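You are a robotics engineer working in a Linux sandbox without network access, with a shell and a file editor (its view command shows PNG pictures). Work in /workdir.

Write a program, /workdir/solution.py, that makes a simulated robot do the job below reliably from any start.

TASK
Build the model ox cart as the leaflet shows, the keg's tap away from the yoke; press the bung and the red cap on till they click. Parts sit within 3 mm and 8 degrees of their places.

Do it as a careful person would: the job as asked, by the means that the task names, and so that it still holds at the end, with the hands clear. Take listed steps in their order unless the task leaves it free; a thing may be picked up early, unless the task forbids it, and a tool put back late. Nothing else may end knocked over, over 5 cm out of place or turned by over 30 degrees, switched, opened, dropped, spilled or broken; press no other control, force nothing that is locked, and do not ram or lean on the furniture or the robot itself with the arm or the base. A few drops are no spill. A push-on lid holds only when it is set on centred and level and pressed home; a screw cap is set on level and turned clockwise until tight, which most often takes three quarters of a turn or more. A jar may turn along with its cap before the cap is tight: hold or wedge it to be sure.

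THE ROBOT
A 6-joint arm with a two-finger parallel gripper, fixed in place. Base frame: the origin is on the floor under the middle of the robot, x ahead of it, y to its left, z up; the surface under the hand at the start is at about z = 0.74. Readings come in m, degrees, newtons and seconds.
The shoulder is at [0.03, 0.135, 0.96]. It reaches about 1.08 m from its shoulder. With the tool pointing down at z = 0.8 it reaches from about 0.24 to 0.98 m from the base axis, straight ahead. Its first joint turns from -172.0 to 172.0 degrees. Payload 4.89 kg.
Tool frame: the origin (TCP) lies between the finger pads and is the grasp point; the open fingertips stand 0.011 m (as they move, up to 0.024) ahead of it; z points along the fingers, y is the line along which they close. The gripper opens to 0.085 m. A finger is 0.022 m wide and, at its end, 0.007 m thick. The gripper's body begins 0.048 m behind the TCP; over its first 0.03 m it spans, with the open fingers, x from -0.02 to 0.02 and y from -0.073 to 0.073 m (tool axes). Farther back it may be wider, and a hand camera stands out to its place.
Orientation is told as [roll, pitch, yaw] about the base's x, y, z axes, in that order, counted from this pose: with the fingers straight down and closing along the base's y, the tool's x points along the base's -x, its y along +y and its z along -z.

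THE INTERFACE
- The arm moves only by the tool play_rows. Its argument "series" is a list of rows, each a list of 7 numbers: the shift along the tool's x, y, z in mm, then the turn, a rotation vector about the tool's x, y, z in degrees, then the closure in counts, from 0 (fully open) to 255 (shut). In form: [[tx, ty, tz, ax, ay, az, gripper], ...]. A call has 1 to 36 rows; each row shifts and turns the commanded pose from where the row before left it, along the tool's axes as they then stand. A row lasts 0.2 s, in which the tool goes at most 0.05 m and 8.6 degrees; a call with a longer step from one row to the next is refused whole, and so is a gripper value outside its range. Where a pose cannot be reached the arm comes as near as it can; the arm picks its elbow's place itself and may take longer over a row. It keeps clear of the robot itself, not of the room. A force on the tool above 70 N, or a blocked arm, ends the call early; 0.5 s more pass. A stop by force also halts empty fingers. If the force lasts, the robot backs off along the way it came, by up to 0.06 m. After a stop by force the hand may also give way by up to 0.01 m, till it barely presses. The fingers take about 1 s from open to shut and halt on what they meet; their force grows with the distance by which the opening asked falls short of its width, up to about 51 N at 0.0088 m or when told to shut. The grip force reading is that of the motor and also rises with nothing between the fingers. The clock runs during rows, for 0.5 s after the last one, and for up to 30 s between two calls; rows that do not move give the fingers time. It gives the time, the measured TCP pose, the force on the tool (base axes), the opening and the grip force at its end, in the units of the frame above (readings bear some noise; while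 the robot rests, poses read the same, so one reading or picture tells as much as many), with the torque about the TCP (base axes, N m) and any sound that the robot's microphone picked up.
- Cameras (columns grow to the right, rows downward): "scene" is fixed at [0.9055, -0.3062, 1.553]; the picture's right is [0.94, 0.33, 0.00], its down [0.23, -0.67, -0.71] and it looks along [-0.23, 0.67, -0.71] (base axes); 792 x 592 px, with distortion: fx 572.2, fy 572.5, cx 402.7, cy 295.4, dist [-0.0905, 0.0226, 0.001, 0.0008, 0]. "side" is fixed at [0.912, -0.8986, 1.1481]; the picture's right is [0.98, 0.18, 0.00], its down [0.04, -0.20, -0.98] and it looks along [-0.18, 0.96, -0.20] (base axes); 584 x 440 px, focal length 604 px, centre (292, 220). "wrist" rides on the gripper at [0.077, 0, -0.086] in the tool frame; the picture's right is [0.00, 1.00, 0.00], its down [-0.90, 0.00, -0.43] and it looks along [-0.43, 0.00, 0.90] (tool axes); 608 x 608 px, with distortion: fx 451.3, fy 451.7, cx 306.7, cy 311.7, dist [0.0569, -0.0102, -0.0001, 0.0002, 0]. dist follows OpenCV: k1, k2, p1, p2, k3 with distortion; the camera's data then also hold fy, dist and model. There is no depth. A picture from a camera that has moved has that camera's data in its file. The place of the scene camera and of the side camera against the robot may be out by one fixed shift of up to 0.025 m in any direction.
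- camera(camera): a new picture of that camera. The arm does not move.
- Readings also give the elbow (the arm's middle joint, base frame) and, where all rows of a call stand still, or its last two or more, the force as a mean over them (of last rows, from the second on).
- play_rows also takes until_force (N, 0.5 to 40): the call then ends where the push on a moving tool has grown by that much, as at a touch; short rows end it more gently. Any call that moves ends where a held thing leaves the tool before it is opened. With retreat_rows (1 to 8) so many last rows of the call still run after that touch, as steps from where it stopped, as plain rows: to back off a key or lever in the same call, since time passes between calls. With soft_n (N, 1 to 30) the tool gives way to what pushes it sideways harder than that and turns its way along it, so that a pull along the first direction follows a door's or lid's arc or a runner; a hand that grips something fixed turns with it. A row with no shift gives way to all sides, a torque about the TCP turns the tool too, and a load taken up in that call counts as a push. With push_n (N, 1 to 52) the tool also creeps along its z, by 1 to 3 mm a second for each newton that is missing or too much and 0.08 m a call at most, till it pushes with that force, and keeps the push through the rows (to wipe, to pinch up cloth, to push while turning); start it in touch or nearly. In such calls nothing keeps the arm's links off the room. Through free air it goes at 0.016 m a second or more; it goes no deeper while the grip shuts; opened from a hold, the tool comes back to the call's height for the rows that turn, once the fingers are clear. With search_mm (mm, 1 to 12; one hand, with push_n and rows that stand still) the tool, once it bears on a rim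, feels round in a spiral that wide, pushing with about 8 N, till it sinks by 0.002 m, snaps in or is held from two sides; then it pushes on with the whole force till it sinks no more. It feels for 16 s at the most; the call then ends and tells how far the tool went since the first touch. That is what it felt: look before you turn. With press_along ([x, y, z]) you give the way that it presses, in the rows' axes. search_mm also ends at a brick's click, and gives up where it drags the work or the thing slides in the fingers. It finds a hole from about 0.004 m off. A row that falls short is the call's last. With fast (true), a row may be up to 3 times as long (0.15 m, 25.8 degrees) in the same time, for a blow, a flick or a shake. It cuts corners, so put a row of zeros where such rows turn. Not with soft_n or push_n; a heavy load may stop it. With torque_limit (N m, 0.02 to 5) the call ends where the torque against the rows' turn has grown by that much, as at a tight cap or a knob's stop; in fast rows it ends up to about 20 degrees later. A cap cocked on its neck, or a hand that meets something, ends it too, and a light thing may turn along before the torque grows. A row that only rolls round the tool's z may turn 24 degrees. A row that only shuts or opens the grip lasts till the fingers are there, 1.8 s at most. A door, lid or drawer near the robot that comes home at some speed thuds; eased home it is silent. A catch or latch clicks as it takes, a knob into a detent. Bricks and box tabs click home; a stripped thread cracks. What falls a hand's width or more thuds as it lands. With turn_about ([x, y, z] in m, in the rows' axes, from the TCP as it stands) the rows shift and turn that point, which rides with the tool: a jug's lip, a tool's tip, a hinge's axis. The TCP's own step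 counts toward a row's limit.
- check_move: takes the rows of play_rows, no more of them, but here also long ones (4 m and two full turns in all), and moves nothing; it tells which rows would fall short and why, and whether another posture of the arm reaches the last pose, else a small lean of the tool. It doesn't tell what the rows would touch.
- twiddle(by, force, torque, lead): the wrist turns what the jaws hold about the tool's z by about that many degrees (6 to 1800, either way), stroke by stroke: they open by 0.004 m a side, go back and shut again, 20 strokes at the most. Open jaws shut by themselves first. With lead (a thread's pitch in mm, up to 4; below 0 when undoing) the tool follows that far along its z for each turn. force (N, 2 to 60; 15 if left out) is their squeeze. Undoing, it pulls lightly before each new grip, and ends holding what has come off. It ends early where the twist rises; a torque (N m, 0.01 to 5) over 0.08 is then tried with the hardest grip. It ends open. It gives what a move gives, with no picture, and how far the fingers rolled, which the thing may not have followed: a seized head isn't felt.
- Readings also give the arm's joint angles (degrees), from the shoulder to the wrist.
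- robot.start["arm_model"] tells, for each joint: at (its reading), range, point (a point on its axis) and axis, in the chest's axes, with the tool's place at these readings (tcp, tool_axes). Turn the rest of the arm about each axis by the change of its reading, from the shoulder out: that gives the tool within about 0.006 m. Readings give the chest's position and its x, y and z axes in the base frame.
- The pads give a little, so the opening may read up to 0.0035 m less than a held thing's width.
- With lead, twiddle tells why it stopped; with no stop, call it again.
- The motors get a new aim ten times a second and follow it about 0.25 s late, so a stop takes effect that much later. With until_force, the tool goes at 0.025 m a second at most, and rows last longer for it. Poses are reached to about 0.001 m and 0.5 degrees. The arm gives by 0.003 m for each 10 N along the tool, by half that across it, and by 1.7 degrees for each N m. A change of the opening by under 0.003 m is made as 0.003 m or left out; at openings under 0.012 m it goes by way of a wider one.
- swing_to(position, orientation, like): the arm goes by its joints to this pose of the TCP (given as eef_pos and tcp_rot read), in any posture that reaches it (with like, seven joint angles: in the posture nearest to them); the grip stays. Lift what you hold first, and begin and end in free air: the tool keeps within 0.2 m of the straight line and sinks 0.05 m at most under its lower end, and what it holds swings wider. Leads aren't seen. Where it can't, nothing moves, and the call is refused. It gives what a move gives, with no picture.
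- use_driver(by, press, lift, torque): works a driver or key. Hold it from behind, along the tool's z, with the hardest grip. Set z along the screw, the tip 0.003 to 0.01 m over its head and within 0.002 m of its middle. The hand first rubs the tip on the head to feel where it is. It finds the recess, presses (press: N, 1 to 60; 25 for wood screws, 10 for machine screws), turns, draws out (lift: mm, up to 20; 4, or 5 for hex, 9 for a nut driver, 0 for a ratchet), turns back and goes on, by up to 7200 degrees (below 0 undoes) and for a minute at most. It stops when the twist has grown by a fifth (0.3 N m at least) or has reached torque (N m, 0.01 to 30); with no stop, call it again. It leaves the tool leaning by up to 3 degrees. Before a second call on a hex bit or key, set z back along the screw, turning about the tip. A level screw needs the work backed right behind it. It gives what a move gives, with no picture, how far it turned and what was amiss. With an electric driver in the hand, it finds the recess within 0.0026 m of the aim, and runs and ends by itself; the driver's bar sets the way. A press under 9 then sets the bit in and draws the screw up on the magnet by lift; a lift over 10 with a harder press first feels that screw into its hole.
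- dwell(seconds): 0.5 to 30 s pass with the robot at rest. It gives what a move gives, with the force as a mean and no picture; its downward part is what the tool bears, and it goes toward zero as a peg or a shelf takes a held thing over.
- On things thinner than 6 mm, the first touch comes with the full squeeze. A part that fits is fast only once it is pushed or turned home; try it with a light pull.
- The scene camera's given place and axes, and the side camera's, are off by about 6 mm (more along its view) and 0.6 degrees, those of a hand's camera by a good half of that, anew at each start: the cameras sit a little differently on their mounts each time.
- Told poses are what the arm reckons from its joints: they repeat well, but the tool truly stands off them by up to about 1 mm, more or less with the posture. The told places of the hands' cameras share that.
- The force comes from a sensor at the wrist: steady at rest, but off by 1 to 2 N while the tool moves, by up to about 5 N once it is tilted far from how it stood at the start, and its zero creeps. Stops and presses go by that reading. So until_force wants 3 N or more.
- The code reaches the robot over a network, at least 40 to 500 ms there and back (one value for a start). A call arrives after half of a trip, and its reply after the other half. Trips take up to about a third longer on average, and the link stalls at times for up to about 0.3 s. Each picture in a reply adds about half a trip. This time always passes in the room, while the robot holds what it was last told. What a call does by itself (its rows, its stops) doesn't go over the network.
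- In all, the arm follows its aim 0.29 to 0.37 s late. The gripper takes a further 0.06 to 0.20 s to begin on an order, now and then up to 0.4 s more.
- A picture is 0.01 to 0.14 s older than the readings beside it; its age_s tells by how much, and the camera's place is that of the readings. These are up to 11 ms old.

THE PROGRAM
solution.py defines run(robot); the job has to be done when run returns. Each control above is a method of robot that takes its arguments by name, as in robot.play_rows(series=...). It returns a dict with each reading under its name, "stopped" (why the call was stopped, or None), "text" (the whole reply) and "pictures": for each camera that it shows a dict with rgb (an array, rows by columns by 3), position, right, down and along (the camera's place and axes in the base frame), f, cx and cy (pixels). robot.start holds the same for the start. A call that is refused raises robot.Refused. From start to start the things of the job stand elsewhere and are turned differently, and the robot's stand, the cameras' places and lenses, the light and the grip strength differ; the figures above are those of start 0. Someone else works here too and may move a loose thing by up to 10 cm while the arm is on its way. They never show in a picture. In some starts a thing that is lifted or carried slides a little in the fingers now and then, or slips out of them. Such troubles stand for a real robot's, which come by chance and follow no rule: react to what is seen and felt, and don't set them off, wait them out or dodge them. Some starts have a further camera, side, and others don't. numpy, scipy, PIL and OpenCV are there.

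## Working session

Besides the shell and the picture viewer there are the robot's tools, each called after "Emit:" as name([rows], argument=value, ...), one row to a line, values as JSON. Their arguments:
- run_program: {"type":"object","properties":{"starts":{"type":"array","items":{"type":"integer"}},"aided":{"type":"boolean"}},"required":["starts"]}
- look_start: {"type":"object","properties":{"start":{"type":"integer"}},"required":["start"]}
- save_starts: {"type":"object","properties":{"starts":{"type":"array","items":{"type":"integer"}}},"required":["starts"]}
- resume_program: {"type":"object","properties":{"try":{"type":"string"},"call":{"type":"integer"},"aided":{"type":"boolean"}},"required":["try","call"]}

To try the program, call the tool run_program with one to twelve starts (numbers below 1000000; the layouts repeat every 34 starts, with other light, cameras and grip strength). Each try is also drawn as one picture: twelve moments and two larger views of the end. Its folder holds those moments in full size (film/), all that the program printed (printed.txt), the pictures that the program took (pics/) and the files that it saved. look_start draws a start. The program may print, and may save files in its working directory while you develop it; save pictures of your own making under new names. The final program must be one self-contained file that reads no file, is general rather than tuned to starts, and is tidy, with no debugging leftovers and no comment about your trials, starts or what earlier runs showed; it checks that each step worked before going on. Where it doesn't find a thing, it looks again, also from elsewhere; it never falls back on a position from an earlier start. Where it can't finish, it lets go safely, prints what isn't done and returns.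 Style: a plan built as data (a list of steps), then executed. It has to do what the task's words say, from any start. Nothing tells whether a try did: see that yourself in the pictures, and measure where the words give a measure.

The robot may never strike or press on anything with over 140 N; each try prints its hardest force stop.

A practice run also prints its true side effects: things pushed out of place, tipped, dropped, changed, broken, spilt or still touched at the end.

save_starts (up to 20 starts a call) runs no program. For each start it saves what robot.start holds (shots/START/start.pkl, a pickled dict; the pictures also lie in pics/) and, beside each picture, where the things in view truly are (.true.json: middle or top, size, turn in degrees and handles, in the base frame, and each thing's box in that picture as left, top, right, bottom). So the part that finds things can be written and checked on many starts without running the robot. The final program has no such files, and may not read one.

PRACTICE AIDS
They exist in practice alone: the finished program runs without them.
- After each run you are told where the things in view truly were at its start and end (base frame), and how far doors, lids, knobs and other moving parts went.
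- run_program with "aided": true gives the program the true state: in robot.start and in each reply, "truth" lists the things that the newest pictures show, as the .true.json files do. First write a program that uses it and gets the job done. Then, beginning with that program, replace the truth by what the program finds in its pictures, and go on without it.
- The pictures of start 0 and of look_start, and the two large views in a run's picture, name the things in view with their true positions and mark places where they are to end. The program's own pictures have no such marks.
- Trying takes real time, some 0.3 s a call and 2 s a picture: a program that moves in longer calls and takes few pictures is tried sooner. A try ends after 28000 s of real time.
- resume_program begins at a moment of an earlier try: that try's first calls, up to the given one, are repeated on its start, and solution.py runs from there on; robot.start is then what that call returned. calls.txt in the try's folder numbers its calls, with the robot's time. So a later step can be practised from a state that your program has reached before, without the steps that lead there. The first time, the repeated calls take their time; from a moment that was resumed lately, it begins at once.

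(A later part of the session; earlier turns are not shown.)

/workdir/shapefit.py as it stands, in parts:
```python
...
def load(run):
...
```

```bash
cd /workdir && cat src/e_find.py src/f_arm.py src/g_grasp.py
```

```text
# ---------------------------------------------------------------- finding things

def tint(rgb):
    c = np.log(rgb + 6.0)
    return np.stack([c[..., 0] - c[..., 1], c[..., 1] - c[..., 2], c.mean(-1)], -1)


def palette_from(views):
    """For each pixel code, the chance of each paint. The commonest colour at table height is the table's."""
    tints = []
    for view in views:
        uv = np.mgrid[4:view.size[0]:8, 4:view.size[1]:8].reshape(2, -1).T
        reach = np.linalg.norm(view.on_level(uv, TABLE)[:, :2], axis=1)
        uv = uv[(reach > 550) & (reach < 900)]
        tints.append(tint(view.image[uv[:, 1], uv[:, 0]]))
    tints = np.concatenate(tints)
    table = np.median(tints, 0)
    for _ in range(12):
        weight = np.exp(-0.5 * (((tints - table) / (0.03, 0.03, 0.3)) ** 2).sum(1))
        table = weight @ tints / weight.sum()
    colours = tint(np.mgrid[2:256:4, 2:256:4, 2:256:4].reshape(3, -1).T) - table
    chances = []
    for paint, (mean, spread, (a, b, c)) in TINTS.items():
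        C = np.outer(spread, spread) * np.array([[1, a, b], [a, 1, c], [b, c, 1]])
        far = (((colours - mean) @ np.linalg.inv(C)) * (colours - mean)).sum(1)
        chances.append((2 if paint == "table" else 1) * (1 + far / 8) ** -5.5 / np.sqrt(np.linalg.det(C)))
    chances = np.array(chances, np.float32).T
    chances /= chances.sum(1, keepdims=True) + 0.3
    browns = [PAINTS.index("bed"), PAINTS.index("dark")]
    chances[:, browns] += 0.6 * chances[:, browns[::-1]]
    return chances


def shown_dots(shape, T, view, others):
    """Which of a shape's painted points a view shows."""
    points = apply(T, shape.dots + 0.5 * shape.normals)
    use = (unit(view.T[:3, 3] - points) * (shape.normals @ T[:3, :3].T)).sum(1) > 0.3
    use[use] = view.sees(points[use], [(shape, T), *others])
    return use


def paint_match(shape, poses, views, shown, palette):
    """For each pose, how well the colours in the views fit a shape's paints."""
    total = np.zeros(len(poses))
    for view, use in zip(views, shown):
        points = shape.dots[use] @ poses[:, :3, :3].transpose(0, 2, 1) + poses[:, None, :3, 3]
        uv = (view.project(points) + 0.5).clip(0, view.size - 1).astype(int)
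        total += palette[view.code[uv[..., 1], uv[..., 0]], shape.paint[use]].sum(1)
    return total / max(1, np.sum(shown))


def settle(shape, T, views, others, palette, spread, seed=0):
    """Moves a rough pose, by about the spread (mm, degrees), to where the colours fit best."""
    chance = np.random.default_rng(seed)
    for scale in (1.0, 0.5):
        shown = [shown_dots(shape, T, v, others) for v in views]
        centre, width = np.zeros(6), scale * np.array(spread, float)
        for _ in range(5):
            steps = centre + width * chance.standard_normal((48, 6))
            poses = np.tile(np.eye(4), (len(steps), 1, 1))
            poses[:, :3, :3] = Rotation.from_rotvec(steps[:, 3:], degrees=True).as_matrix() @ T[:3, :3]
            poses[:, :3, 3] = apply(T, shape.middle) + steps[:, :3] - poses[:, :3, :3] @ shape.middle
            value = paint_match(shape, poses, views, shown, palette) - 0.002 * ((steps / spread) ** 2).sum(1)
            best = steps[np.argsort(-value)[:8]]
            centre, width = best.mean(0), 0.7 * best.std(0) + 0.35 * width
        T = shifted(pivoted(T, from_rotvec(centre[3:]), shape.middle), centre[:3])
    return T


def merit(shape, T, views, others, palette):
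    """From 0 to 1: how surely the views show this shape at this pose."""
    share, count = agreement(shape, T, views, others)
    match = paint_match(shape, T[None], views, [shown_dots(shape, T, v, others) for v in views], palette)[0]
    return share * min(1.0, 0.15 + 1.3 * match) * count / (count + 8)


@functools.cache
def stencils(kind):
    """For each way to rest: its pose, points on top with their paints, and points just outside the outline."""
    shape, found = SHAPES[kind], []
    for rest in RESTS[kind][:1] if kind == "keg" else RESTS[kind]:
        top = np.flatnonzero((shape.normals @ rest[2, :3] > 0.5)
                             & ~shape.hides(shape.dots + 0.5 * shape.normals, apply(inv(rest), 1e4 * Z)))
        top = top[np.linspace(0, len(top) - 1, min(len(top), 36)).astype(int)]
        corners = apply(rest, shape.corners)
        ring = (corners[:, None, :2] + circle(3 + shape.radius / 12, 8)).reshape(-1, 2)
        ring = ring[np.resize(ConvexHull(ring).vertices, len(ConvexHull(ring).vertices) + 1)]
        walked = np.r_[0, np.cumsum(np.linalg.norm(np.diff(ring, axis=0), axis=1))]
        stops = np.linspace(0, walked[-1], 20, endpoint=False)
        halo = np.c_[(*(np.interp(stops, walked, c) for c in ring.T), np.full(20, min(12, corners[:, 2].mean())))]
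        if kind == "hem":
            halo = np.repeat(halo[halo[:, 1] < 15], 2, 0)
        found.append((rest, apply(rest, shape.dots[top]), shape.paint[top], halo))
    return found


def footholds(xy, fixtures):
    """The level places at these points where something could lie: on the table or on top of a fixture."""
    found = []
    for level in (0, 7, 14.6, 18, 28, 104):
        points = np.c_[xy, np.full(len(xy), TABLE + level)]
        below, above = (gaps(points + dz * Z, fixtures, 2) for dz in (-1, 2))
        found.append(points[((below < 0) | (level == 0)) & (above > 0)])
    return np.concatenate(found)


def guesses(kind, views, others, fixtures, palette, centre, span):
    """Rough poses within span of a centre at which the views show a thing's paints, unexplained by other things."""
    shape = SHAPES[kind]
    paints = np.unique(shape.paint)
    cell = np.clip(shape.radius / 20, 2, 5)
    count = int(2 * (span + 1.5 * shape.radius + 20) / cell)
    corner = centre[:2] - cell * count / 2
    tall = [(s, T) for s, T in others if not any(s is f for f, _ in fixtures)]
    images = []
    for view in views:
        seen = ~view.covered([*view.blockers, *tall])
        fresh = seen & ~view.covered(fixtures, [PAINTS[p] for p in paints])
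        images.append(np.dstack([palette[:, paints][view.code] * fresh[..., None], seen]).astype(np.float32))

    @functools.cache
    def layer(level):
        total = sum(v.from_above(image, np.r_[corner, TABLE + 6 * level], cell, count) for v, image in zip(views, images))
        return (total[..., :-1] / (total[..., -1:] + 0.4)).transpose(2, 0, 1).reshape(len(paints), -1)

    def rate(places, yaws):
        rates = np.zeros((len(yaws), len(places)), np.float32)
        cells = np.round((places[:, :2] - corner) / cell).astype(int) @ (1, count)
        steps = np.array([np.round((points @ turn(Z, yaw).T)[:, :2] / cell).astype(int) @ (1, count) for yaw in yaws])
        for ground in np.unique(places[:, 2]):
            on = np.flatnonzero(places[:, 2] == ground)
            levels = np.round((points[:, 2] + ground - TABLE) / 6).astype(int)
            rates[:, on] = sum(w * layer(level)[c].take(cells[on] + step[:, None], mode="clip")
                               for w, level, c, step in zip(weights, levels, channels, steps.T))
        return rates

    ticks = np.arange(-span, span + 1, 2 * cell)
    grid = np.stack(np.meshgrid(ticks, ticks), -1).reshape(-1, 2)
    places = footholds(grid[np.linalg.norm(grid, axis=1) <= span + cell] + centre[:2], fixtures)
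    found = []
    for rest, dots, paint, halo in stencils(kind):
        points, weights = np.r_[dots, halo], np.r_[np.full(len(dots), 1 / len(dots)), np.full(len(halo), -0.7 / len(halo))]
        channels = np.searchsorted(paints, np.r_[paint, np.full(len(halo), np.bincount(paint).argmax())])
        inner, outer = np.sort(np.linalg.norm(halo[:, :2], axis=1))[[0, -1]]
        likely = places[rate(places, (0, 45, 90, 135)).max(0) > 0.03]
        yaws = np.arange(0, 360, 10.0)
        rates = rate(likely, yaws)
        for _ in range(6):
            if not rates.size or rates.max() < 0.08:
                break
            i, j = np.unravel_index(rates.argmax(), rates.shape)
            close = np.linalg.norm(likely - likely[j], axis=1) < 0.7 * outer
            alike = np.abs((yaws - yaws[i] + 180) % 360 - 180) < (50 if outer > 1.2 * inner else 181)
            rates[np.ix_(alike, close)] = -1
            fine = likely[j] + cell * np.array([(x, y, 0) for x in range(-3, 4) for y in range(-3, 4)])
            turns = yaws[i] + np.arange(-8, 9, 2)
            finer = rate(fine, turns)
            i, j = np.unravel_index(finer.argmax(), finer.shape)
            found.append((finer.max(), pose(fine[j], turn(Z, turns[i])) @ rest))
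    found.sort(key=lambda f: -f[0])
    return [T for value, T in found[:8] if value > 0.5 * found[0][0]]


def keg_turned_right(T, views, others, palette):
    """The keg's body looks alike all round and from both ends: its tap and bung hole tell how it lies."""
    trials = []
    for end, roll in itertools.product((0, 180), np.arange(0, 360, 15)):
        U = T @ pose(R=turn(Z, end) @ turn(X, roll))
        U = fit(SHAPES["fittings"], U, views, stiffness((0.3, 0.3, 0.3, 8, 0.3, 0.3), U[:3, :3]), others, (6, 3), None, 0 * X)
        trials.append((merit(SHAPES["fittings"], U, views, others, palette), U))
    return fit(SHAPES["keg"], max(trials, key=lambda t: t[0])[1], views, stiffness((2, 2, 2, 3, 3, 3)), others, (3, 2))


def best_fit(kind, starts, views, others, palette):
    """The best pose that can be made of some rough ones, and its merit."""
    shape, fixture = SHAPES[kind], SHAPES[kind].radius > 80

    def refined(T, spread, seed=None):
        near = [v for v in views if v.inside(v.project(apply(T, shape.middle)), -0.6 * shape.radius)]
        if seed is not None:
            T = settle(shape, T, near, others, palette, spread, seed)
        T = fit(shape, T, near, stiffness(np.maximum(spread, (0, 0, 1, 0, 0, 0))), others)
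        return merit(shape, T, near, others, palette), T, near

    level = (8, 8, 0.1, 0.02, 0.02, 6) if fixture else (3, 3, 0.1, 0.5, 0.5, 8)
    trials = [refined(T, level, seed) for T in starts for seed in ([None] if kind == "hem" else [None, 0][fixture:])]
    trials.sort(key=lambda t: -t[0])
    if not trials:
        return 0.0, None
    if not fixture:
        for seed, (_, T, _) in enumerate([trials[0]] + trials[:4]):
            value, T, near = refined(T, (3, 3, 4, 10, 10, 8), seed or None)
            trials.append((value - 0.03, T, near))
    value, T, near = max(trials, key=lambda t: t[0])
    if kind == "keg" and value > 0.3:
        T = keg_turned_right(T, near, others, palette)
        value = merit(shape, T, near, others, palette)
    return value, T


# ---------------------------------------------------------------- moving the arm

class Setback(Exception):
    """Something went otherwise than planned; the step can be tried again."""


class Room:
    """The things that the robot has to keep clear of."""

    def __init__(self, kinematics, bodies):
        self.kinematics, self.bodies = kinematics, bodies
        self.clouds = [apply(T, shape.cloud) for shape, T in bodies]
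        self.boxes = np.array([(c.min(0), c.max(0)) for c in self.clouds]).reshape(-1, 2, 3)

    def around(self, points, limit):
        return np.flatnonzero(np.all((self.boxes[:, 0] < points.max(0) + limit) & (self.boxes[:, 1] > points.min(0) - limit), 1))

    def gap(self, shape, T, limit=20):
        corners = apply(T, shape.corners)
        near = self.around(corners, limit)
        if not len(near):
            return limit
        return min(gaps(np.concatenate([self.clouds[i] for i in near]), [(shape, T)], limit).min(),
                   gaps(corners, [self.bodies[i] for i in near], limit).min())

    def clearance(self, tool, opening, load=None):
        """The least distance of the arm, the hand and its load (shape, pose in the hand) from everything else."""
        q = self.kinematics.joints(tool)
        if np.isnan(q[0]):
            return -np.inf
        elbow, first, second, third = self.kinematics.links(q)[1]
        balls = np.concatenate([np.linspace(a, b, 6) for a, b in [
            ((elbow + first) / 2, first), (first + 0.2 * (first - second), second), (second + 0.2 * (second - third), third),
            (third - 20 * tool[:3, 2], third + 40 * tool[:3, 2])]])
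        found = [gaps(balls, [self.bodies[i] for i in self.around(balls, 80)], 80).min() - 58, balls[:, 2].min() - TABLE - 62]
        for shape, T in [(hand_shape(round(opening)), tool)] + ([(load[0], tool @ load[1])] if load else []):
            height = (shape.corners @ T[2, :3]).min() + T[2, 3] - TABLE
            found += [self.gap(shape, T), height + 4 * (height > 0.85)]
        return min(found)


def paced(path, longest=44.0, count=1):
    """Poses along a path over 0..1, one for each row, that start and stop gently."""
    while True:
        s = np.linspace(0, 1, count + 1)
        poses = [path(x) for x in 0.25 * s + 0.75 * s * s * (3 - 2 * s)]
        worst = max(max(d / longest, a / 7.8) for d, a in map(apart, poses, poses[1:]))
        if worst <= 1:
            return poses[1:]
        count = int(count * min(worst, 3)) + 1


def route(room, A, B, opening, load=None):
    """Rows' poses from A to B: up as far as needed, across by the joints, and down. None if there is no way."""
    kinematics = room.kinematics

    def clear(poses, margin):
        middles = [between(a, b, 0.5) for a, b in zip(poses, poses[1:])]
        return all(room.clearance(T, opening, load) >= margin for T in poses + middles)

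    def lifts(T):
        """Poses above T, drawn in where they would be out of reach, for as long as the way up to them is free."""
        margin = min(room.clearance(T, opening, load) - 1, 3)
        found = [T]
        while found[-1][2, 3] < TABLE + 400:
            ups = [shifted(found[-1], 25 * Z - pull * unit(T[:3, 3] * (1, 1, 0))) for pull in (0, 10, 25, 50, -25)]
            up = next((U for U in ups if kinematics.joints(U)[2] > 18 and clear([found[-1], U], margin)), None)
            if up is None:
                break
            found.append(up)
        return found

    def leg(poses):
        along = lambda s: between(poses[min(int(s), len(poses) - 2)], poses[min(int(s), len(poses) - 2) + 1], s - min(int(s), len(poses) - 2))
        return paced(lambda s: along(s * (len(poses) - 1))) if len(poses) > 1 else []

    if np.isnan(kinematics.joints(np.array([A, B]))).any():
        return None
    ups, downs = lifts(A), lifts(B)
    for height in TABLE + np.arange(0, 420, 30):
        i, j = (min(np.searchsorted([T[2, 3] for T in side], height), len(side) - 1) for side in (ups, downs))
        qa, qb = kinematics.joints(np.array([ups[i], downs[j]]))
        across = paced(lambda s: kinematics.links(qa + s * (qb - qa))[0])
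        if clear([ups[i]] + across, 8 if len(across) < 4 else 16):
            return leg(ups[:i + 1]) + across + leg(downs[j::-1])
    return None


class Arm:
    """Drives the robot, and keeps track of the pose that it was last told (aim) and the one that it reads (at)."""

    def __init__(self, robot):
        self.robot, self.kinematics = robot, Kinematics(robot.start)
        self.read(robot.start)
        self.aim, self.closure, self.heard = self.at, 0, ""

    def read(self, reply):
        self.at, self.opening = told_pose(reply), 1000 * reply["gripper_width"]
        self.force = np.array(reply["contact_force"])

    def play(self, poses, **options):
        """Runs through the poses, one a row, and tells whether it got to the end."""
        for first in range(0, len(poses), 36):
            some = poses[first:first + 36]
            steps = [inv(a) @ b for a, b in zip([self.aim] + some, some)]
            reply = self.robot.play_rows(
                series=[[*D[:3, 3].tolist(), *rotvec(D[:3, :3]).tolist(), self.closure] for D in steps], **options)
            self.read(reply)
            self.heard += reply["text"]
            if reply["stopped"] or "out of reach" in reply["text"]:
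                self.aim = self.at
                return False
            self.aim = some[-1]
        return True

    def follow(self, poses):
        """A move through free air."""
        if not self.play(poses + poses[-1:]):
            raise Setback("the arm was stopped on its way")
        far, turned = apart(self.aim, self.at)
        if far > 1.6 or turned > 0.8:
            self.aim = self.at
        else:
            self.aim = between(self.aim, self.at, 0.3)

    def line(self, T, longest=30.0):
        self.follow(paced(lambda s: between(self.aim, T, s), longest))

    def feel(self, T, force, step=2.5):
        """Goes straight to T in short rows, and tells whether it met something on the way."""
        far, turned = apart(self.aim, T)
        count = int(max(far / step, turned / 2)) + 1
        return not self.play([between(self.aim, T, (i + 1) / count) for i in range(count)] + [T], until_force=force)

    def open_to(self, opening):
        closure = int(np.clip(round((85.3 - opening) / 0.3355), 0, 255))
        if closure != self.closure:
            self.closure = closure
            self.play([self.aim])

    def shut(self):
        self.closure = 255
        self.play([self.aim, self.aim])


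# ---------------------------------------------------------------- choosing grasps

# The fingers close along axis on a width about centre, with their tips one of the depths beyond it.
Pinch = namedtuple("Pinch", "centre axis width depths cost")
Grasp = namedtuple("Grasp", "T pinch cost")
Stance = namedtuple("Stance", "cost tool way opening")

PINCHES = {
    "wheel": [Pinch((0, 44, 0), Z, 12, (14,), 0), Pinch((0, 0, 11), Y, 28, (3,), 4)],
    "pin": [Pinch((0, 0, 9.5), Y, 13, (5, 3.8), 0)],
    "bung": [Pinch((0, 0, 8.5), Y, 18, (5, 3.8), 0), Pinch((0, 0, 4.5), Z, 25, (6, 4), 4)],
    "cap": [Pinch((0, 0, 7.5), Y, 18, (5, 3.8), 0)],
    "stake": [Pinch((0, 0, 63), Y, 12.2, (10, 5, 3.8), 0), Pinch((0, 0, 40), Y, 12.5, (5, 3.8), 3)],
    "saddle": [Pinch((0, 0, 6), X, 14, (4,), 0), Pinch((0, 18, 7), X, 14, (5,), 1.5),
               Pinch((0, 0, 10), Y, 58, (7, 4), 2), Pinch((0, 0, -1.5), Z, 19, (4,), 5)],
    "yoke": [Pinch((0, 0, 7), X, 20, (4.5,), 0), Pinch((0, 45, 11), X, 20, (7,), 3), Pinch((0, 45, 11), Z, 14, (6,), 5)],
    "keg": [Pinch((0, 0, 0), turn(X, roll) @ Y, 57, (12, 6), 0.7 * (roll % 22.5 > 0)) for roll in np.arange(0, 180, 11.25)],
}

# The turns about its own z axis after which a part looks as before.
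ROUND = ("wheel", "pin", "bung", "cap", "stake")
SPINS = {kind: np.array([pose(R=turn(Z, a)) for a in range(0, 360, 15 if kind in ROUND else 360 if kind == "keg" else 180)])
         for kind in PINCHES}
SPINS["wheel"] = np.r_[SPINS["wheel"], SPINS["wheel"] @ pose(R=turn(X, 180))]


def nearest_alike(kind, goal, T):
    """Of the poses in which a part looks as it does at the goal, the one nearest to T."""
    if kind not in ROUND:
        return min(goal @ SPINS[kind], key=lambda U: apart(U, T)[1])
    axis = -goal[:3, 2] if kind == "wheel" and goal[:3, 2] @ T[:3, 2] < 0 else goal[:3, 2]
    return pose(goal[:3, 3], swing(T[:3, 2], axis) @ T[:3, :3])


@functools.cache
def grasps(kind):
    """The tool poses, in a part's own frame, at which the fingers fit round it."""
    found, part = [], Room(None, [(SHAPES[kind], np.eye(4))])
    for pinch in PINCHES[kind]:
        first = -Y if pinch.axis[2] == 1 else np.cross(X if abs(pinch.axis[0]) < 0.5 else Y, pinch.axis)
        for lean in [0] if pinch == PINCHES["wheel"][0] else range(0, 360, 15):
            z = turn(pinch.axis, lean) @ first
            for (rank, depth), aside in itertools.product(enumerate(pinch.depths), (0, -7.2, 7.2)):
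                R = axes(z, pinch.axis)
                T = pose(pinch.centre + R @ (aside, 0, depth - fingertip(pinch.width)), R)
                if part.gap(hand_shape(round(pinch.width + 6)), T, 2) > 0.5:
                    cost = pinch.cost + 0.5 * rank + 0.8 * (aside != 0)
                    found += [Grasp(T, pinch, cost), Grasp(T @ pose(R=turn(Z, 180)), pinch, cost)]
    return found, np.array([g.T for g in found]), np.array([g.cost for g in found])


class Site:
    """A part's pose at which the hand takes it or lets it go; out is the shift that frees the part from there."""

    def __init__(self, room, kind, T, out, from_tool=None):
        self.room, self.kind, self.T, self.out, self.known = room, kind, T, out, {}
        if kind in ROUND and abs(T[2, 2]) < 0.97:
            T = pose(T[:3, 3], axes(T[:3, 2], np.cross(Z, T[:3, 2])))
        self.tools = (T @ SPINS[kind])[None] @ (grasps(kind)[1] if from_tool is None else from_tool)[:, None]
        self.costs = np.full(self.tools.shape[:2], np.inf)
        down = self.tools[..., 2, 2] < -0.42
        self.costs[down] = room.kinematics.strain(self.tools[down])
        self.least = self.costs.min(1)

    def stance(self, number, width):
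        """The best way to stand at the part with one of its grasps, or None."""
        if number not in self.known:
            found = []
            for i in np.argsort(self.costs[number]):
                if self.costs[number, i] >= min([np.inf] + [s.cost - 0.3 for s in found]):
                    break
                found += self.tried(self.tools[number, i], self.costs[number, i], width)
            self.known[number] = min(found, key=lambda s: s.cost, default=None)
        return self.known[number]

    def tried(self, tool, cost, width):
        def least(poses, opening):
            found = np.inf
            for T in poses:
                found = min(found, self.room.clearance(T, opening))
                if found < 0.9:
                    break
            return found

        shut = least([tool, shifted(tool, self.out), shifted(tool, self.out / 2)], width)
        if shut >= 0.9:
            upward = unit(Z - tool[2, 1] * tool[:3, 1])
            for extra, (play, way) in enumerate(itertools.product((11, 7), (upward, -tool[:3, 2]))):
                apart_ = least([shifted(tool, s * way) for s in (0, 12, 26, 42)], width + play)
                if apart_ >= 0.9:
                    tight = max(0, 1 - min(shut, apart_) / 6)
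                    return [Stance(cost + 0.5 * extra + 2.5 * tight ** 2, tool, way, width + play)]
        return []


def shared_grasp(here, there, patience=400):
    """The best grasp that serves at both sites: (cost, grasp, stance here, stance there), or None."""
    all_grasps, _, costs = grasps(here.kind)
    bounds, best = costs + here.least + there.least, None
    for number in np.argsort(bounds)[:patience]:
        if bounds[number] >= (best[0] - 0.5 if best else np.inf):
            break
        grasp = all_grasps[number]
        a = here.stance(number, grasp.pinch.width)
        b = a and there.stance(number, grasp.pinch.width)
        if b and (not best or grasp.cost + a.cost + b.cost < best[0]):
            best = (grasp.cost + a.cost + b.cost, grasp, a, b)
    return best
```

```bash
cd /workdir && cat dev.py env.sh gt2.py t4.py t7.py fit_pad.py | head -330; cat solution.py | head -80
```

```text
import pickle,glob,json,sys,os
for f in sorted(glob.glob('/workdir/src/[a-y]_*.py')): exec(compile(open(f).read(),f,'exec'))
from sheet import sheet
np.set_printoptions(precision=2,suppress=True,linewidth=200)
export OMP_NUM_THREADS=1 OPENBLAS_NUM_THREADS=1
from gt import *
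MO=pickle.load(open('v/mounts.pkl','rb'))
def views(run):
    L,V,M=load(run)
    for v in V: v.T=v.tool@MO[run][0]
    return L,V
def best(k,cands,V,spread,others,reaches=(8,5,3,2)):
    S=SHAPES[k]; V=[v for v in V if v.sees(apply(cands[0],[S.middle]))[0]] if S.radius<80 else V
    r=[(agreement(S,U,V,others)[0],i,U) for i,U in enumerate(fit(S,c,V,spread,others,reaches) for c in cands)]
    r=max(r,key=lambda x:x[:2]); return r[2],r[0]
if __name__=='__main__':
  GT={}
  for run in RUNS:
    L,V=views(run); tl=truthlist(L); W=[('frame',MO[run][1])]; msg=''
    oth=lambda:[(SHAPES[k],T) for k,T in W]
    ws=[t for t in tl if t[0]=='wheel']; ax=unit(ws[1][1]-ws[0][1])
    W+=[('wheel',pose(t[1],axes(ax,Z))) for t in ws]
    st=[t for t in tl if t[0]=='stake']; W+=[('stake',pose(t[1]*[1,1,0]+768*Z)) for t in st]
    yk=[t for t in tl if t[0]=='yoke'][0]; W+=[('yoke',pose(yk[1]*[1,1,0]+792*Z,turn(Z,yk[2])))]
    for k,c,yaw,tilt in tl:
        S=SHAPES[k]; Rs=[]
        if k=='keg': Rs=[turn(Z,yaw)@turn(Y,p)@turn(X,r) for p,r in ([(0,tilt),(0,-tilt)] if not 12<tilt<21 else [(tilt,0),(-tilt,0),(0,tilt),(0,-tilt)])]
        elif k in('pin','bung') or (k=='saddle' and tilt>60): Rs=[turn(Z,yaw+a)@turn(Y,90) for a in range(0,360,30)]
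        elif k in('saddle','cap'): Rs=[turn(Z,yaw)]
        if Rs:
            T,a=best(k,[pose(c-R@S.middle,R) for R in Rs],V,(2,2,1,4,4,15 if len(Rs)>4 else 2),oth(),(5,3,2)); W.append((k,T)); msg+=f' {k} {a:.2f}'
    for k,cs in (('wheel rack',[pose((ws[0][1]+ws[1][1])/2*[1,1,0]+740*Z,axes(Z,ax))]),('stake rack',[pose(np.mean([t[1] for t in st],0)*[1,1,0]+740*Z,turn(Z,st[0][2]))]),('board',[pose(yk[1]*[1,1,0]+740*Z,turn(Z,yk[2]))])):
        T,a=best(k,cs,V,(1,1,.5,.01,.01,1),oth()); W.append((k,T)); msg+=f' {k} {a:.2f}'
    print(run,msg); GT[run]=W
  pickle.dump(GT,open('v/gt.pkl','wb'))
from gt2 import *
GT=pickle.load(open('v/gt.pkl','rb'))
def bundle(V,W,mount,vs=(0.3,0.03),lens=False):
    W=[(k,T.copy()) for k,T in W]; idx=[i for i,(k,T) in enumerate(W) if k in('frame','board','stake rack','yoke')]
    n=6+6*len(idx)+6*len(V)+5; D=np.zeros((len(V),6)); T0=[T.copy() for k,T in W]
    for reach in (5,4,3,2,2,2):
        H=np.zeros((n,n)); g=np.zeros(n); H[:6,:6]+=np.diag([.05]*3+[2]*3); res=[]
        for i in range(n-5,n): H[i,i]=1e-2 if lens else 1e9
        for j,v in enumerate(V):
            v.T=nudged(v.tool@mount,D[j]); s=slice(6+6*len(idx)+6*j,12+6*len(idx)+6*j); w=1/np.square([vs[0]]*3+[vs[1]]*3); H[s,s]+=np.diag(w); g[s]-=w*D[j]
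            for a,i in enumerate(idx):
                k,T=W[i]; t=Trace(SHAPES[k],T,v,[(SHAPES[b],U) for m,(b,U) in enumerate(W) if m!=i]).search(reach)
                if len(t.uv)<5: continue
                miss,w,p,ac=t.errors(T,max(1.5,1.2*reach)); w=w/(0.3*reach)**2/4
                J=np.zeros((len(miss),n)); Jc=-gradient(p,ac,v.T[:3,3]); R=v.tool[:3,:3]
                J[:,:6]=np.c_[Jc[:,:3]@R,Jc[:,3:]@R]; J[:,6+6*a:12+6*a]=gradient(p,ac,T[:3,3]); J[:,s]=Jc
                xy=(t.uv-v.centre)/v.focal; rad=(xy*t.normal).sum(1); J[:,n-5:]=np.c_[rad,t.normal,rad*(xy**2).sum(1)*4.5,xy[:,1]*t.normal[:,1]]
                H+=J.T@(J*w[:,None]); g+=J.T@(w*miss); res.append(miss[w>.3*w.max()])
        for a,i in enumerate(idx):
            s=slice(6+6*a,12+6*a); w=1/np.square([5,5,1,.05,.05,3]); H[s,s]+=np.diag(w); g[s]+=w*np.r_[T0[i][:3,3]-W[i][1][:3,3],rotvec(T0[i][:3,:3]@W[i][1][:3,:3].T)]
        x=np.linalg.solve(H,g); mount=nudged(mount,x[:6]); D+=x[6+6*len(idx):n-5].reshape(-1,6)
        for a,i in enumerate(idx): W[i]=(W[i][0],nudged(W[i][1],x[6+6*a:12+6*a]))
        for v in V: v.focal=v.focal+x[-5]+[0,x[-1]]; v.centre=v.centre+x[-4:-2]; v.k1+=x[-2]*.01
    return mount,W,D,np.sqrt(np.mean(np.concatenate(res)**2))
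if __name__=='__main__':
  for run in RUNS:
    L,V=views(run)
    for vs,lens in (((.01,.001),False),((.01,.001),True),((.5,.05),False)):
        L,V=views(run); f0,c0,k0=V[0].focal.copy(),V[0].centre.copy(),V[0].k1
        m,W,D,r=bundle(V,GT[run],MO[run][0],vs,lens)
        print(run[9:],m[:3,3]-MO[run][0][:3,3],rotvec(m[:3,:3]@MO[run][0][:3,:3].T),round(r,2),[round(T[2,3]-740,1) for k,T in W if k in('frame','board','stake rack')] if 0 else '',(V[0].focal-f0,V[0].centre-c0,round(V[0].k1-k0,3)) if lens else D.std(0))
from gt2 import *
import time
GT=pickle.load(open('v/gt.pkl','rb'))
def sym(k,A,B):
    d=np.linalg.norm(apply(A,SHAPES[k].middle)-apply(B,SHAPES[k].middle)); i={'keg':0}.get(k,2)
    a=angle(A[:3,i],B[:3,i]); a=min(a,180-a) if k=='wheel' else a
    if k in('frame','board','stake rack','wheel rack','saddle','yoke'):
        b=angle(A[:3,1],B[:3,1]); a=max(a,min(b,180-b) if k in('wheel rack','saddle','yoke') else b)
    return d,a
for run in RUNS if len(sys.argv)<2 else [f'007_start{a}' for a in sys.argv[1:]]:
    L,V=views(run); V=V[:11]
    for v in V: v.blockers=[(hand_shape(85,False),v.tool)]
    pal=palette_from(V); W=[]; msg=run[9:]+': '; t0=time.time()
    for k in ('frame','full board','full stake rack','full wheel rack','hem','hem','keg','saddle','saddle','pin','pin','bung','cap'):
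        if k=='seats':
            W+=[(a,T) for a,T in GT[run] if a in('wheel','stake','yoke')]; continue
        S=SHAPES[k]; oth=[(SHAPES[a],T) for a,T in W]; fx=[(SHAPES[a],T) for a,T in W if a=='frame' or a in RACKS]
        big=S.radius>80
        gs=guesses(k,V,oth,[] if big else fx,pal,np.array([560,560,0]),620); r=[]
        for g in gs:
            vs=[v for v in V if v.inside(v.project(apply(g,S.middle)),-0.5*S.radius)]
            g=settle(S,g,vs,oth,pal,(8,8,.1,.01,.01,6) if big else (3,3,3,8,8,8))
            T=fit(S,g,vs,(10,10,1,.1,.1,6) if big else (4,4,3,8,8,10),oth,(7,4,3,2) if S.radius>50 else (4,3,2)); r.append((merit(S,T,vs,oth,pal),T))
        if not r: msg+=f'{k} NONE; '; continue
        i=int(np.argmax([x[0] for x in r])); m,T=r[i]; k=k.replace('full ',''); W.append((k,T))
        if k=='hem':
            P=apply(T,[(x,y,1.66*y) for x in range(-200,201,8) for y in range(10,60,6)]); pr=[]
            for v in V:
                u=np.round(v.project(P[v.sees(P)])).astype(int); pr+=list(pal[v.code[u[:,1],u[:,0]],PAINTS.index('dark')])
            msg+=f'print {np.mean(pr):.2f} '; W[-1]=('leaflet',T if np.mean(pr)>.06 else T@pose(190*Y,turn(Z,180)))
        if k in RACKS: W+=[(RACKS[k],T@U) for _,U in SEATS[RACKS[k]]]
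        e=[sym(k,T,U) for a,U in GT[run] if a==k]
        wrong=[x[0] for x in r if not any(sym(k,x[1],U)[0]<10 for a,U in GT[run]+[(k,T)] if a==k)]
        e=min(e) if e else None
        msg+=f'{k} {m:.2f}/{max(wrong,default=0):.2f}'+(f'#{i}' if i else '')+('' if e and e[0]<2 and e[1]<5 else f' ERR{np.round(e)}' if e else f' @{T[:2,3].round()}' + (f'{bearing(T[:3,1]):.0f}' if k=='hem' else ''))+'; '
    print(msg,round(time.time()-t0))
from shapefit import *
import fit_frame
def pad(p):
    s=Shape(); g=type('g',(),p)
    a=np.radians(np.arange(0,91,15))
    half=[(g.hx,-g.L)]+[(g.hx-g.rc+g.rc*np.cos(t),-g.rz+g.rz*np.sin(t)) for t in a]
    T=pose((0,0,g.dz),np.c_[X,Z,-Y])
    s.prism(mirrored(half),-g.t,-g.t0,T=T)
    k=len(s.lines); s.prism(mirrored(half),-g.t0,0,T=T)
    for l in s.lines[k:]: l[:,12]=0
    s.box((-7,7),(g.t-1,g.t+7),(-40,-9),seen=False)
    s.box((-7,7),(2,30),(-60,-g.L-1),seen=False)
    return s
PP=dict(hx=11,L=37.4,rc=5,rz=5,t=6.6,t0=1.3,dz=0)
def pads(w): return [pose((0,k*w/2,fingertip(w)),np.diag([k,k,1.])) for k in (1,-1)]
def coarse(v,S,w):
    tr=[(Trace(S,T,v),T) for T in pads(w)]
    P=np.concatenate([apply(T,t.local) for t,T in tr]); N=np.concatenate([t.normal for t,T in tr])
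    g=np.log(v.image.mean(2)+15); g=cv2.GaussianBlur(g,(0,0),1.5); gx,gy=cv2.Sobel(g,5,1,0),cv2.Sobel(g,5,0,1); m=np.hypot(gx,gy)+.3
    G=np.dstack([gx/m,gy/m])
    D=np.stack(np.meshgrid(np.arange(-12,12.1,1),np.arange(-10,10.1,1),np.arange(-16,16.1,1)),-1).reshape(-1,3)@v.T[:3,:3].T
    uv=v.project(P[None,::3]-D[:,None]); sc=np.abs((read(G,uv)*N[::3]).sum(2)).mean(1)
    return D[sc.argmax()],sc.max()
if __name__=='__main__':
    S=pad(PP).done(); G=[]; mounts={}
    for s in range(0,40):
        d=pickle.load(open(f'shots/{s}/start.pkl','rb')); v=View(d['pictures']['wrist'],MOUNT0.copy(),np.eye(4))
        dd,sc=coarse(v,S,85.1); print(s,dd.round(0),round(sc,2),end=' | ')
        mounts[s]=shifted(MOUNT0,dd); v.T=mounts[s].copy()
        if sc>0.5: G+=[dict(T=T,views=[v],run=s,hand=1,spread=(.05,.05,.05,.05,.05,.05)) for T in pads(85.1)]
    mounts={r:m for r,m in mounts.items() if any(g['run']==r for g in G)}
    P=shapefit(pad,PP,['L','rc','rz','t','hx'],G,reaches=(5,4,3,3,2,2),mounts=mounts)
    E=np.array([np.r_[m[:3,3]-MOUNT0[:3,3],rotvec(m[:3,:3]@MOUNT0[:3,:3].T)] for m in mounts.values()]); print(len(E),E.mean(0),E.std(0),(E[:,:3]@MOUNT0[:3,:3]).std(0)); print(E[1],E[list(mounts).index(19)])
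    S=pad(P).done()
    sheet([draw(S,G[i]['T'],G[i]['views'][0],2.5) for i in range(10)],'v/a.png',5)
import functools
import itertools

import cv2
import numpy as np
from scipy import ndimage
from scipy.spatial import ConvexHull
from scipy.spatial.transform import Rotation

X, Y, Z = np.eye(3)
TOOL_DOWN = np.diag([-1.0, 1.0, -1.0])


# ---------------------------------------------------------------- geometry (mm, degrees, 4 x 4 poses)

def unit(v):
    v = np.asarray(v, float)
    return v / (np.linalg.norm(v, axis=-1, keepdims=True) + 1e-12)


def pose(p=(0, 0, 0), R=None):
    T = np.eye(4)
    T[:3, 3] = p
    if R is not None:
        T[:3, :3] = R
    return T


def turn(axis, degrees):
    return cv2.Rodrigues(unit(axis) * np.radians(degrees))[0]


def rotvec(R):
    return Rotation.from_matrix(R).as_rotvec(degrees=True)


def from_rotvec(v):
    return cv2.Rodrigues(np.radians(np.asarray(v, float)))[0]


def inv(T):
    return pose(-T[:3, :3].T @ T[:3, 3], T[:3, :3].T)


def apply(T, points):
    return np.asarray(points, float) @ T[:3, :3].T + T[:3, 3]


def shifted(T, v):
    return pose(T[:3, 3] + v, T[:3, :3])


def heading(degrees):
    return np.array([np.cos(np.radians(degrees)), np.sin(np.radians(degrees)), 0.0])


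def bearing(v):
    return np.degrees(np.arctan2(v[1], v[0]))


def angle(a, b):
    return np.degrees(np.arccos(np.clip(unit(a) @ unit(b), -1, 1)))


def apart(A, B):
    """Distance and angle between two poses."""
    return np.linalg.norm(A[:3, 3] - B[:3, 3]), np.linalg.norm(rotvec(A[:3, :3].T @ B[:3, :3]))


def between(A, B, s):
    R = A[:3, :3] @ from_rotvec(s * rotvec(A[:3, :3].T @ B[:3, :3]))
    return pose((1 - s) * A[:3, 3] + s * B[:3, 3], R)


def axes(z, y):
    """The rotation with this z axis and a y axis as near as can be to y."""
    z = unit(z)
    x = unit(np.cross(y, z))
    return np.c_[x, np.cross(z, x), z]
```

View /workdir/start0/pics/000_scene.png

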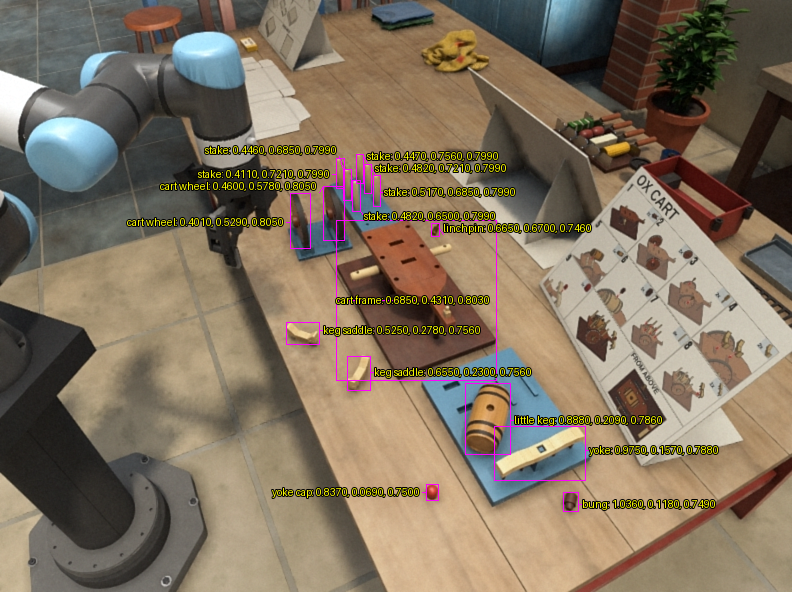

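```bash
cd /workdir && cat shapefit.py gt.py sheet.py truth.py fit_joint.py | cut -c1-220 | head -150; tail -45 solution.py; ls runs; ls runs/007_start0 | head; python -c "
import pickle
d=pickle.load(open('shots/0/start.pkl','rb')); print([ (k,type(v).__name__) for k,v in d.items()]); print(d['pictures']['wrist'].keys()); print(d['text'])"
```

```text
from dev import *
from scipy.optimize import least_squares
import scipy.sparse as sp
MOUNT0=pose([77,0,-86],Rotation.from_matrix(np.array([[0,1,0],[-0.9022,0,-0.4313],[-0.4313,0,0.9022]]).T).as_matrix())
def handblock(w):
    s=Shape(); t=fingertip(w)
    for k in (-1,1):
        T=pose((0,0,0),np.diag([k,k,1.]))
        s.box((-11,11),(w/2,w/2+9),(t-38,t),T=T,seen=False)
        s.box((-12,12),(w/2,w/2+15),(t-38,t-14),T=T,seen=False)
        s.box((-15,15),(w/2-1,w/2+32),(t-60,t-36),T=T,seen=False)
        s.box((-20,20),(w/2+4,75),(-78,t-45),T=T,seen=False)
    s.box((-20,20),(-40,40),(-78,-62),seen=False)
    return s.done()
def load(run):
    L=pickle.load(open(f'/workdir/runs/{run}/log.pkl','rb'))
    W=[l for l in L if l['pic']['rgb'].shape[0]==608]
    Ms=[inv(l['T'])@camera_pose(l['pic']) for l in W]
    M=pose(np.median([m[:3,3] for m in Ms],0),Rotation.from_matrix([m[:3,:3] for m in Ms]).mean().as_matrix())
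    V=[]
    for l in L:
        if l['pic']['rgb'].shape[0]!=608: V.append(None); continue
        tool=camera_pose(l['pic'])@inv(M)
        v=View(l['pic'],tool@M,tool,[(handblock(1000*l['last']['gripper_width']),tool)]); v.tag=l['tag']; v.w=1000*l['last']['gripper_width']; V.append(v)
    return L,V,M
def draw(shape,T,v,s=3,others=(),pad=15,box=None,extra=()):
    t=Trace(shape,T,v,others,count=1500).search(2)
    if not len(t.uv): return np.zeros((10,10,3),np.uint8)
    lo=np.maximum(t.uv.min(0)-pad,0).astype(int); hi=np.minimum(t.uv.max(0)+pad,v.size).astype(int)
    if box is not None: lo,hi=np.array(box[:2]),np.array(box[2:])
    im=cv2.resize(v.rgb[lo[1]:hi[1],lo[0]:hi[0],::-1],None,fx=s,fy=s,interpolation=cv2.INTER_CUBIC)
    for u,o,c in zip(t.uv,t.offset,t.contrast):
        p=((u-lo+.5)*s-.5); cv2.circle(im,(int(p[0]*16),int(p[1]*16)),14,(0,255,0) if abs(o)<1 and c>.05 else (255,0,255),-1,cv2.LINE_AA,4)
    return im
def fitto(im,n): 
    k=n/max(im.shape[:2]); return cv2.resize(im,None,fx=k,fy=k,interpolation=cv2.INTER_AREA)
def shapefit(build,P,free,groups,reaches=(8,6,4,3,2,2,2),mounts=None,vsd=0.3,spread=(5,5,5,3,3,3),psd=3,lens=False):
    """groups: list of dict(T, views, run, [spread]); mounts: dict run->mount (free if given)"""
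    P=dict(P); P0=dict(P)
    for g in groups: g.setdefault('T0',g['T'].copy())
    runs=list(mounts) if mounts else []
    allv=[v for g in groups for v in g['views']]; allv=list({id(v):v for v in allv}.values()); vi={id(v):i for i,v in enumerate(allv)}
    for v in allv: v.d=getattr(v,'d',np.zeros(6))
    nf=len(free); n=nf+6*len(groups)+6*len(runs)+6*len(allv)+4*len(runs); ol=n-4*len(runs)
    og=nf; om=og+6*len(groups); ov=om+6*len(runs)
    for reach in reaches:
        S=build(P).done(); dE=[]
        for k in free:
            Q=dict(P); Q[k]+=1e-3; dE.append((np.concatenate(build(Q).lines)-S.edges)[:,:6]/1e-3)
        tr=[(gi,Trace(S,g['T'],v,g.get('others',()),count=900).search(reach)) for gi,g in enumerate(groups) for v in g['views']]
        H=np.zeros((n,n)); b=np.zeros(n); res=[]
        for i,k in enumerate(free): H[i,i]+=1/psd**2; b[i]+=(P0[k]-P[k])/psd**2
        for gi,g in enumerate(groups):
            w=1/np.square(np.array(g.get('spread',spread),float)); s=slice(og+6*gi,og+6*gi+6); H[s,s]+=np.diag(w); b[s]+=w*np.r_[g['T0'][:3,3]-g['T'][:3,3],rotvec(g['T0'][:3,:3]@g['T'][:3,:3].T)]
        for ri,r in enumerate(runs):
            s=slice(om+6*ri,om+6*ri+6); H[s,s]+=np.diag([.1]*3+[4]*3)
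        for i in range(ol,n): H[i,i]+=1e-2 if lens else 1e9
        for i,v in enumerate(allv):
            w=1/np.square([vsd]*3+[vsd/8]*3); s=slice(ov+6*i,ov+6*i+6); H[s,s]+=np.diag(w); b[s]-=w*v.d
        for gi,t in tr:
            if not len(t.uv): continue
            g=groups[gi]; T=g['T']; v=t.view
            miss,w,pts,ac=t.errors(T,max(reach*1.2,1.5)); w=w/(0.3*reach)**2/4
            J=np.zeros((len(miss),n))
            for i,d in enumerate(dE):
                dp=d[t.edge,:3]*(1-t.t[:,None])+d[t.edge,3:]*t.t[:,None]; J[:,i]=((dp@T[:3,:3].T)*ac).sum(1)
            J[:,og+6*gi:og+6*gi+6]=gradient(pts,ac,T[:3,3])
            Jc=-gradient(pts,ac,v.T[:3,3]); i=vi[id(v)]
            J[:,ov+6*i:ov+6*i+6]=Jc
            if runs:
                R=v.tool[:3,:3]; ri=runs.index(g['run']); J[:,om+6*ri:om+6*ri+6]=np.c_[Jc[:,:3]@R,Jc[:,3:]@R]
                xy=(t.uv-v.centre)/v.focal; rad=(xy*t.normal).sum(1)
                J[:,ol+4*ri:ol+4*ri+4]=np.c_[rad,t.normal,rad*(xy**2).sum(1)*4.5]
                if g.get('hand'): J[:,ov+6*i:ov+6*i+6]=0
            H+=J.T@(J*w[:,None]); b+=J.T@(w*miss); res.append(miss[w>0.2*w.max()])
        x=np.linalg.solve(H,b)
        for i,k in enumerate(free): P[k]+=x[i]
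        for gi,g in enumerate(groups): g['T']=nudged(g['T'],x[og+6*gi:og+6*gi+6])
        for ri,r in enumerate(runs): mounts[r]=nudged(mounts[r],x[om+6*ri:om+6*ri+6])
        for i,v in enumerate(allv):
            d=x[ov+6*i:ov+6*i+6]; v.d=v.d+d
            if not runs: v.T=nudged(v.T,d)
        if runs:
            for v in allv:
                ri=runs.index([g['run'] for g in groups if any(v is u for u in g['views'])][0]); d=x[ol+4*ri:ol+4*ri+4]
                v.focal=v.focal+d[0]; v.centre=v.centre+d[1:3]; v.k1+=d[3]*0.01
            for g in groups:
                for v in g['views']: v.T=nudged(v.tool@mounts[g['run']],v.d)
    sd=np.sqrt(np.diag(np.linalg.inv(H)))
    print('rms',np.sqrt(np.mean(np.concatenate(res)**2)).round(3),'; '.join(f'{k}={P[k]:.2f}({sd[i]:.2f})' for i,k in enumerate(free)))
    return P
def ortho(v,T,z,xr,yr,s=4):
    xs=np.arange(xr[0],xr[1],1/s); ys=np.arange(yr[1],yr[0],-1/s)
    P=np.stack([*np.meshgrid(xs,ys),np.full((len(ys),len(xs)),z)],-1)
    uv=v.project(apply(T,P.reshape(-1,3))).reshape(len(ys),-1,2).astype('f4')
    im=cv2.remap(v.rgb[:,:,::-1],uv[...,0],uv[...,1],cv2.INTER_CUBIC)
    for x in range(int(xr[0])//10*10,int(xr[1]),10):
        cv2.line(im,(int((x-xr[0])*s),0),(int((x-xr[0])*s),10),(0,255,0),1)
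        if x%20==0: cv2.putText(im,str(x),(int((x-xr[0])*s)-8,22),0,0.4,(0,255,0),1)
    for y in range(int(yr[0])//10*10,int(yr[1]),10):
        cv2.line(im,(0,int((yr[1]-y)*s)),(10,int((yr[1]-y)*s)),(0,255,0),1)
        if y%20==0: cv2.putText(im,str(y),(12,int((yr[1]-y)*s)+4),0,0.4,(0,255,0),1)
    return im
from shapefit import *
import fit_joint,fit_pad
RUNS=[f'007_start{s}' for s in (0,2,3,5,7,9,12,13,16,21,23,29)]
NAMES={'cart frame':'frame','cart wheel':'wheel','linchpin':'pin','stake':'stake','keg saddle':'saddle','little keg':'keg','yoke':'yoke','bung':'bung','yoke cap':'cap'}
def truthlist(L):
    th={}
    for l in L:
        for t in l['truth'] or []: th[(t['name'],tuple(t['centre']))]=t
    return [(NAMES[t['name']],1000*np.array(t['centre']),t['yaw'],t['tilt']) for t in th.values() if t['name'] in NAMES]
if __name__=='__main__':
    import time; 
    out={}
    SP=fit_pad.pad(PP:=dict(fit_pad.PP,t=6.5,t0=1.5)).done()
    for run in RUNS:
        L,V,M=load(run); H=fit_joint.meanview(L,V,list(range(15)))
        d,sc=fit_pad.coarse(H,SP,H.w); mounts={1:shifted(MOUNT0,d)}; H.T=mounts[1].copy()
        GH=[dict(T=T,views=[H],run=1,hand=1,spread=(.02,.3,.02,.3,.02,.02)) for T in fit_pad.pads(85.1)]
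        import io,contextlib
        with contextlib.redirect_stdout(io.StringIO()):
            shapefit(fit_pad.pad,PP,[],GH,reaches=(4,3,2,2),mounts=mounts); m0=mounts[1].copy()
            k,c,yaw,_=[t for t in truthlist(L) if t[0]=='frame'][0]
            for v in V: v.T=v.tool@mounts[1]
            G=[dict(T=pose([c[0],c[1],740],turn(Z,yaw)),views=V[11:],run=1,spread=(3,3,1,.01,.01,1))]
            shapefit(lambda p:SHAPES['frame'],{},[],G+GH,reaches=(8,6,4,3,2,2,2),mounts=mounts)
        for v in V: v.T=v.tool@mounts[1]
        print(run,round(sc,2),m0[:3,3]-MOUNT0[:3,3],mounts[1][:3,3]-m0[:3,3],rotvec(mounts[1][:3,:3]@MOUNT0[:3,:3].T),G[0]['T'][:3,3]-G[0]['T0'][:3,3],np.round(agreement(SHAPES['frame'],G[0]['T'],V[11:])[0],2))
        out[run]=(mounts[1],G[0]['T'])
    pickle.dump(out,open('v/mounts.pkl','wb'))
import sys,cv2,numpy as np
def sheet(files,out,cols=3,scale=1.0,labels=None):
    ims=[]
    for i,f in enumerate(files):
        im=cv2.imread(f) if isinstance(f,str) else f.copy()
        if scale!=1: im=cv2.resize(im,None,fx=scale,fy=scale,interpolation=cv2.INTER_AREA if scale<1 else cv2.INTER_CUBIC)
        if labels: cv2.putText(im,str(labels[i]),(5,20),0,0.6,(0,255,255),2)
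        ims.append(im)
    h=max(i.shape[0] for i in ims);w=max(i.shape[1] for i in ims)
    rows=(len(ims)+cols-1)//cols
    S=np.zeros((rows*h,cols*w,3),np.uint8)
    for k,i in enumerate(ims):
        S[k//cols*h:k//cols*h+i.shape[0],k%cols*w:k%cols*w+i.shape[1]]=i
    cv2.imwrite(out,S)
import json,pickle,numpy as np,glob
def things(s):
    th={}
    for f in sorted(glob.glob(f'/workdir/shots/{s}/pics/*.true.json')):
        for t in json.load(open(f))['things']:
    def orbit(s,tag,c,dist,elev,az):
        eye=np.array(c)+dist*(np.cos(np.radians(elev))*heading(az)+np.sin(np.radians(elev))*Z)
        T=campose(eye,c,-heading(az) if elev>45 else -Z)
        if elev<=45: T=campose(eye,c,Z*-1)
        if s.K.joints(T) is None: 
            T=campose(eye,c,heading(az) if elev>45 else Z)
            if s.K.joints(T) is None: return False
        s.jmove(T); s.snap(tag); return True
    def save(s): pickle.dump(s.log,open('log.pkl','wb'))
def run(robot):
    a=A(robot); f=open('log.txt','w')
    def P(*x): print(*x,file=f,flush=True)
    p=np.array([600,170,0.])
    def rows(ps,**kw):
        c=a.cmd.copy(); r=a.rows(ps,**kw); a.cmd=ps[-1].copy() if not r['stopped'] else a.T.copy(); return r
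    def line(T,step=40,still=1,**kw):
        d,an=apart(a.cmd,T); n=max(1,int(np.ceil(max(d/step,an/8)))); return rows([between(a.cmd,T,(i+1)/n) for i in range(n)]+[T]*still,**kw)
    R0=turn(Z,20)@TOOL_DOWN
    line(pose(p+900*Z,R0),g=215)
    for tilt,step,F in ((0,2,4),(0,4,8),(0,1,4),(45,2,4),(20,2,4)):
        R=R0@turn(Y,-tilt)
        if R[2,0]<0: R=R0@turn(Y,tilt)
        line(pose(p+800*Z,R)); line(pose(p+775*Z,R),step=10); f0=a.last['contact_force']
        r=line(pose(p+750*Z,R),step=step,still=0,until_force=F)
        w=1000*r['gripper_width']; t=np.sqrt(57.5**2-(w/2-5.7)**2)-33
        P(tilt,step,F,r['stopped'],np.round(a.T[:3,3],2),f0,r['contact_force'],'w',w,'sharp',a.T[2,3]-t*np.cos(np.radians(tilt))-11*np.sin(np.radians(tilt)))
        if tilt==0 and step==2: P(r['text'],[k for k in r])
        T1=a.T.copy(); r=rows([a.cmd]*3); P(' still',np.round(a.T[:3,3]-T1[:3,3],2),r['contact_force'])
        r=line(shifted(a.cmd,10*Z),step=5,still=2); P(' up10',np.round(a.T[:3,3]-T1[:3,3],2),r['contact_force'])
        line(pose(p+800*Z,R))
    line(pose(p+775*Z,R0)); line(pose(p+767*Z,R0))
    r=rows([a.cmd]*10,push_n=20); P(r['text']); T1=a.T.copy(); a.cmd=a.T.copy()
    r=rows([a.cmd]*3); P(' still',np.round(a.T[:3,3]-T1[:3,3],2),r['contact_force'])
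    r=line(shifted(a.cmd,20*Z),step=5,still=2); P(' up20',np.round(a.T[:3,3]-T1[:3,3],2),r['contact_force'])
    line(pose([600,300,1000],R0),g=0)
    rng=np.random.default_rng(0); out=[]
    while len(out)<260:
        az=rng.uniform(0,360); T=pose(rng.uniform(450,950)*heading(rng.uniform(10,50))+rng.uniform(800,1000)*Z,turn(heading(az),rng.uniform(30,70))@turn(Z,rng.uniform(-120,160))@TOOL_DOWN)
        q=a.K.joints(T)
        if q is None: continue
        q0=a.K.joints(a.cmd); L=[a.cmd]+[a.K.links(q0+(q-q0)*s)[0] for s in np.linspace(0,1,9)[1:]]
        ser=[[*map(float,D[:3,3]),*map(float,rotvec(D[:3,:3])),0] for D in (inv(u)@v for u,v in zip(L,L[1:]))]
        try: r=robot.check_move(series=ser); out.append((q,r['text']))
        except robot.Refused as e: out.append((q,'REF '+str(e)))
    pickle.dump(out,open('check.pkl','wb'))
002_start1
004_start0
005_start1
006_start19
007_start0
007_start12
007_start13
007_start16
007_start2
007_start21
007_start23
007_start29
007_start3
007_start5
007_start7
007_start9
008_start0
calls.txt
film
film.png
log.pkl
pics
printed.txt
solution.py
[('stopped', 'NoneType'), ('text', 'str'), ('t', 'float'), ('eef_pos', 'list'), ('tcp_rot', 'list'), ('contact_force', 'list'), ('wrist_torque', 'list'), ('gripper_width', 'float'), ('grip_force', 'float'), ('joint angles', 'list'), ('elbow', 'list'), ('chest position', 'list'), ('chest axes', 'list'), ('pictures', 'dict'), ('arm_model', 'dict')]
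dict_keys(['position', 'right', 'down', 'along', 'f', 'cx', 'cy', 'fy', 'dist', 'model', 'age_s', 'rgb'])
t: 0.0
eef_pos: [0.49, 0.2342, 1.0073]
tcp_rot: [0.0, 0.0, 0.0]
contact_force: [0.0, 0.0, 0.0]
wrist_torque: [0.0, 0.0, 0.0]
gripper_width: 0.0851
grip_force: 0.0
joint angles: [12.7, 0.4, 0.0, 109.8, 110.2, 90.0, 12.6]
elbow: [0.0621, 0.008, 1.3849]
chest position: [0.0, 0.0, 0.9602]
chest axes: [[1.0, 0.0, 0.0], [0.0, 1.0, 0.0], [0.0, 0.0, 1.0]]
```

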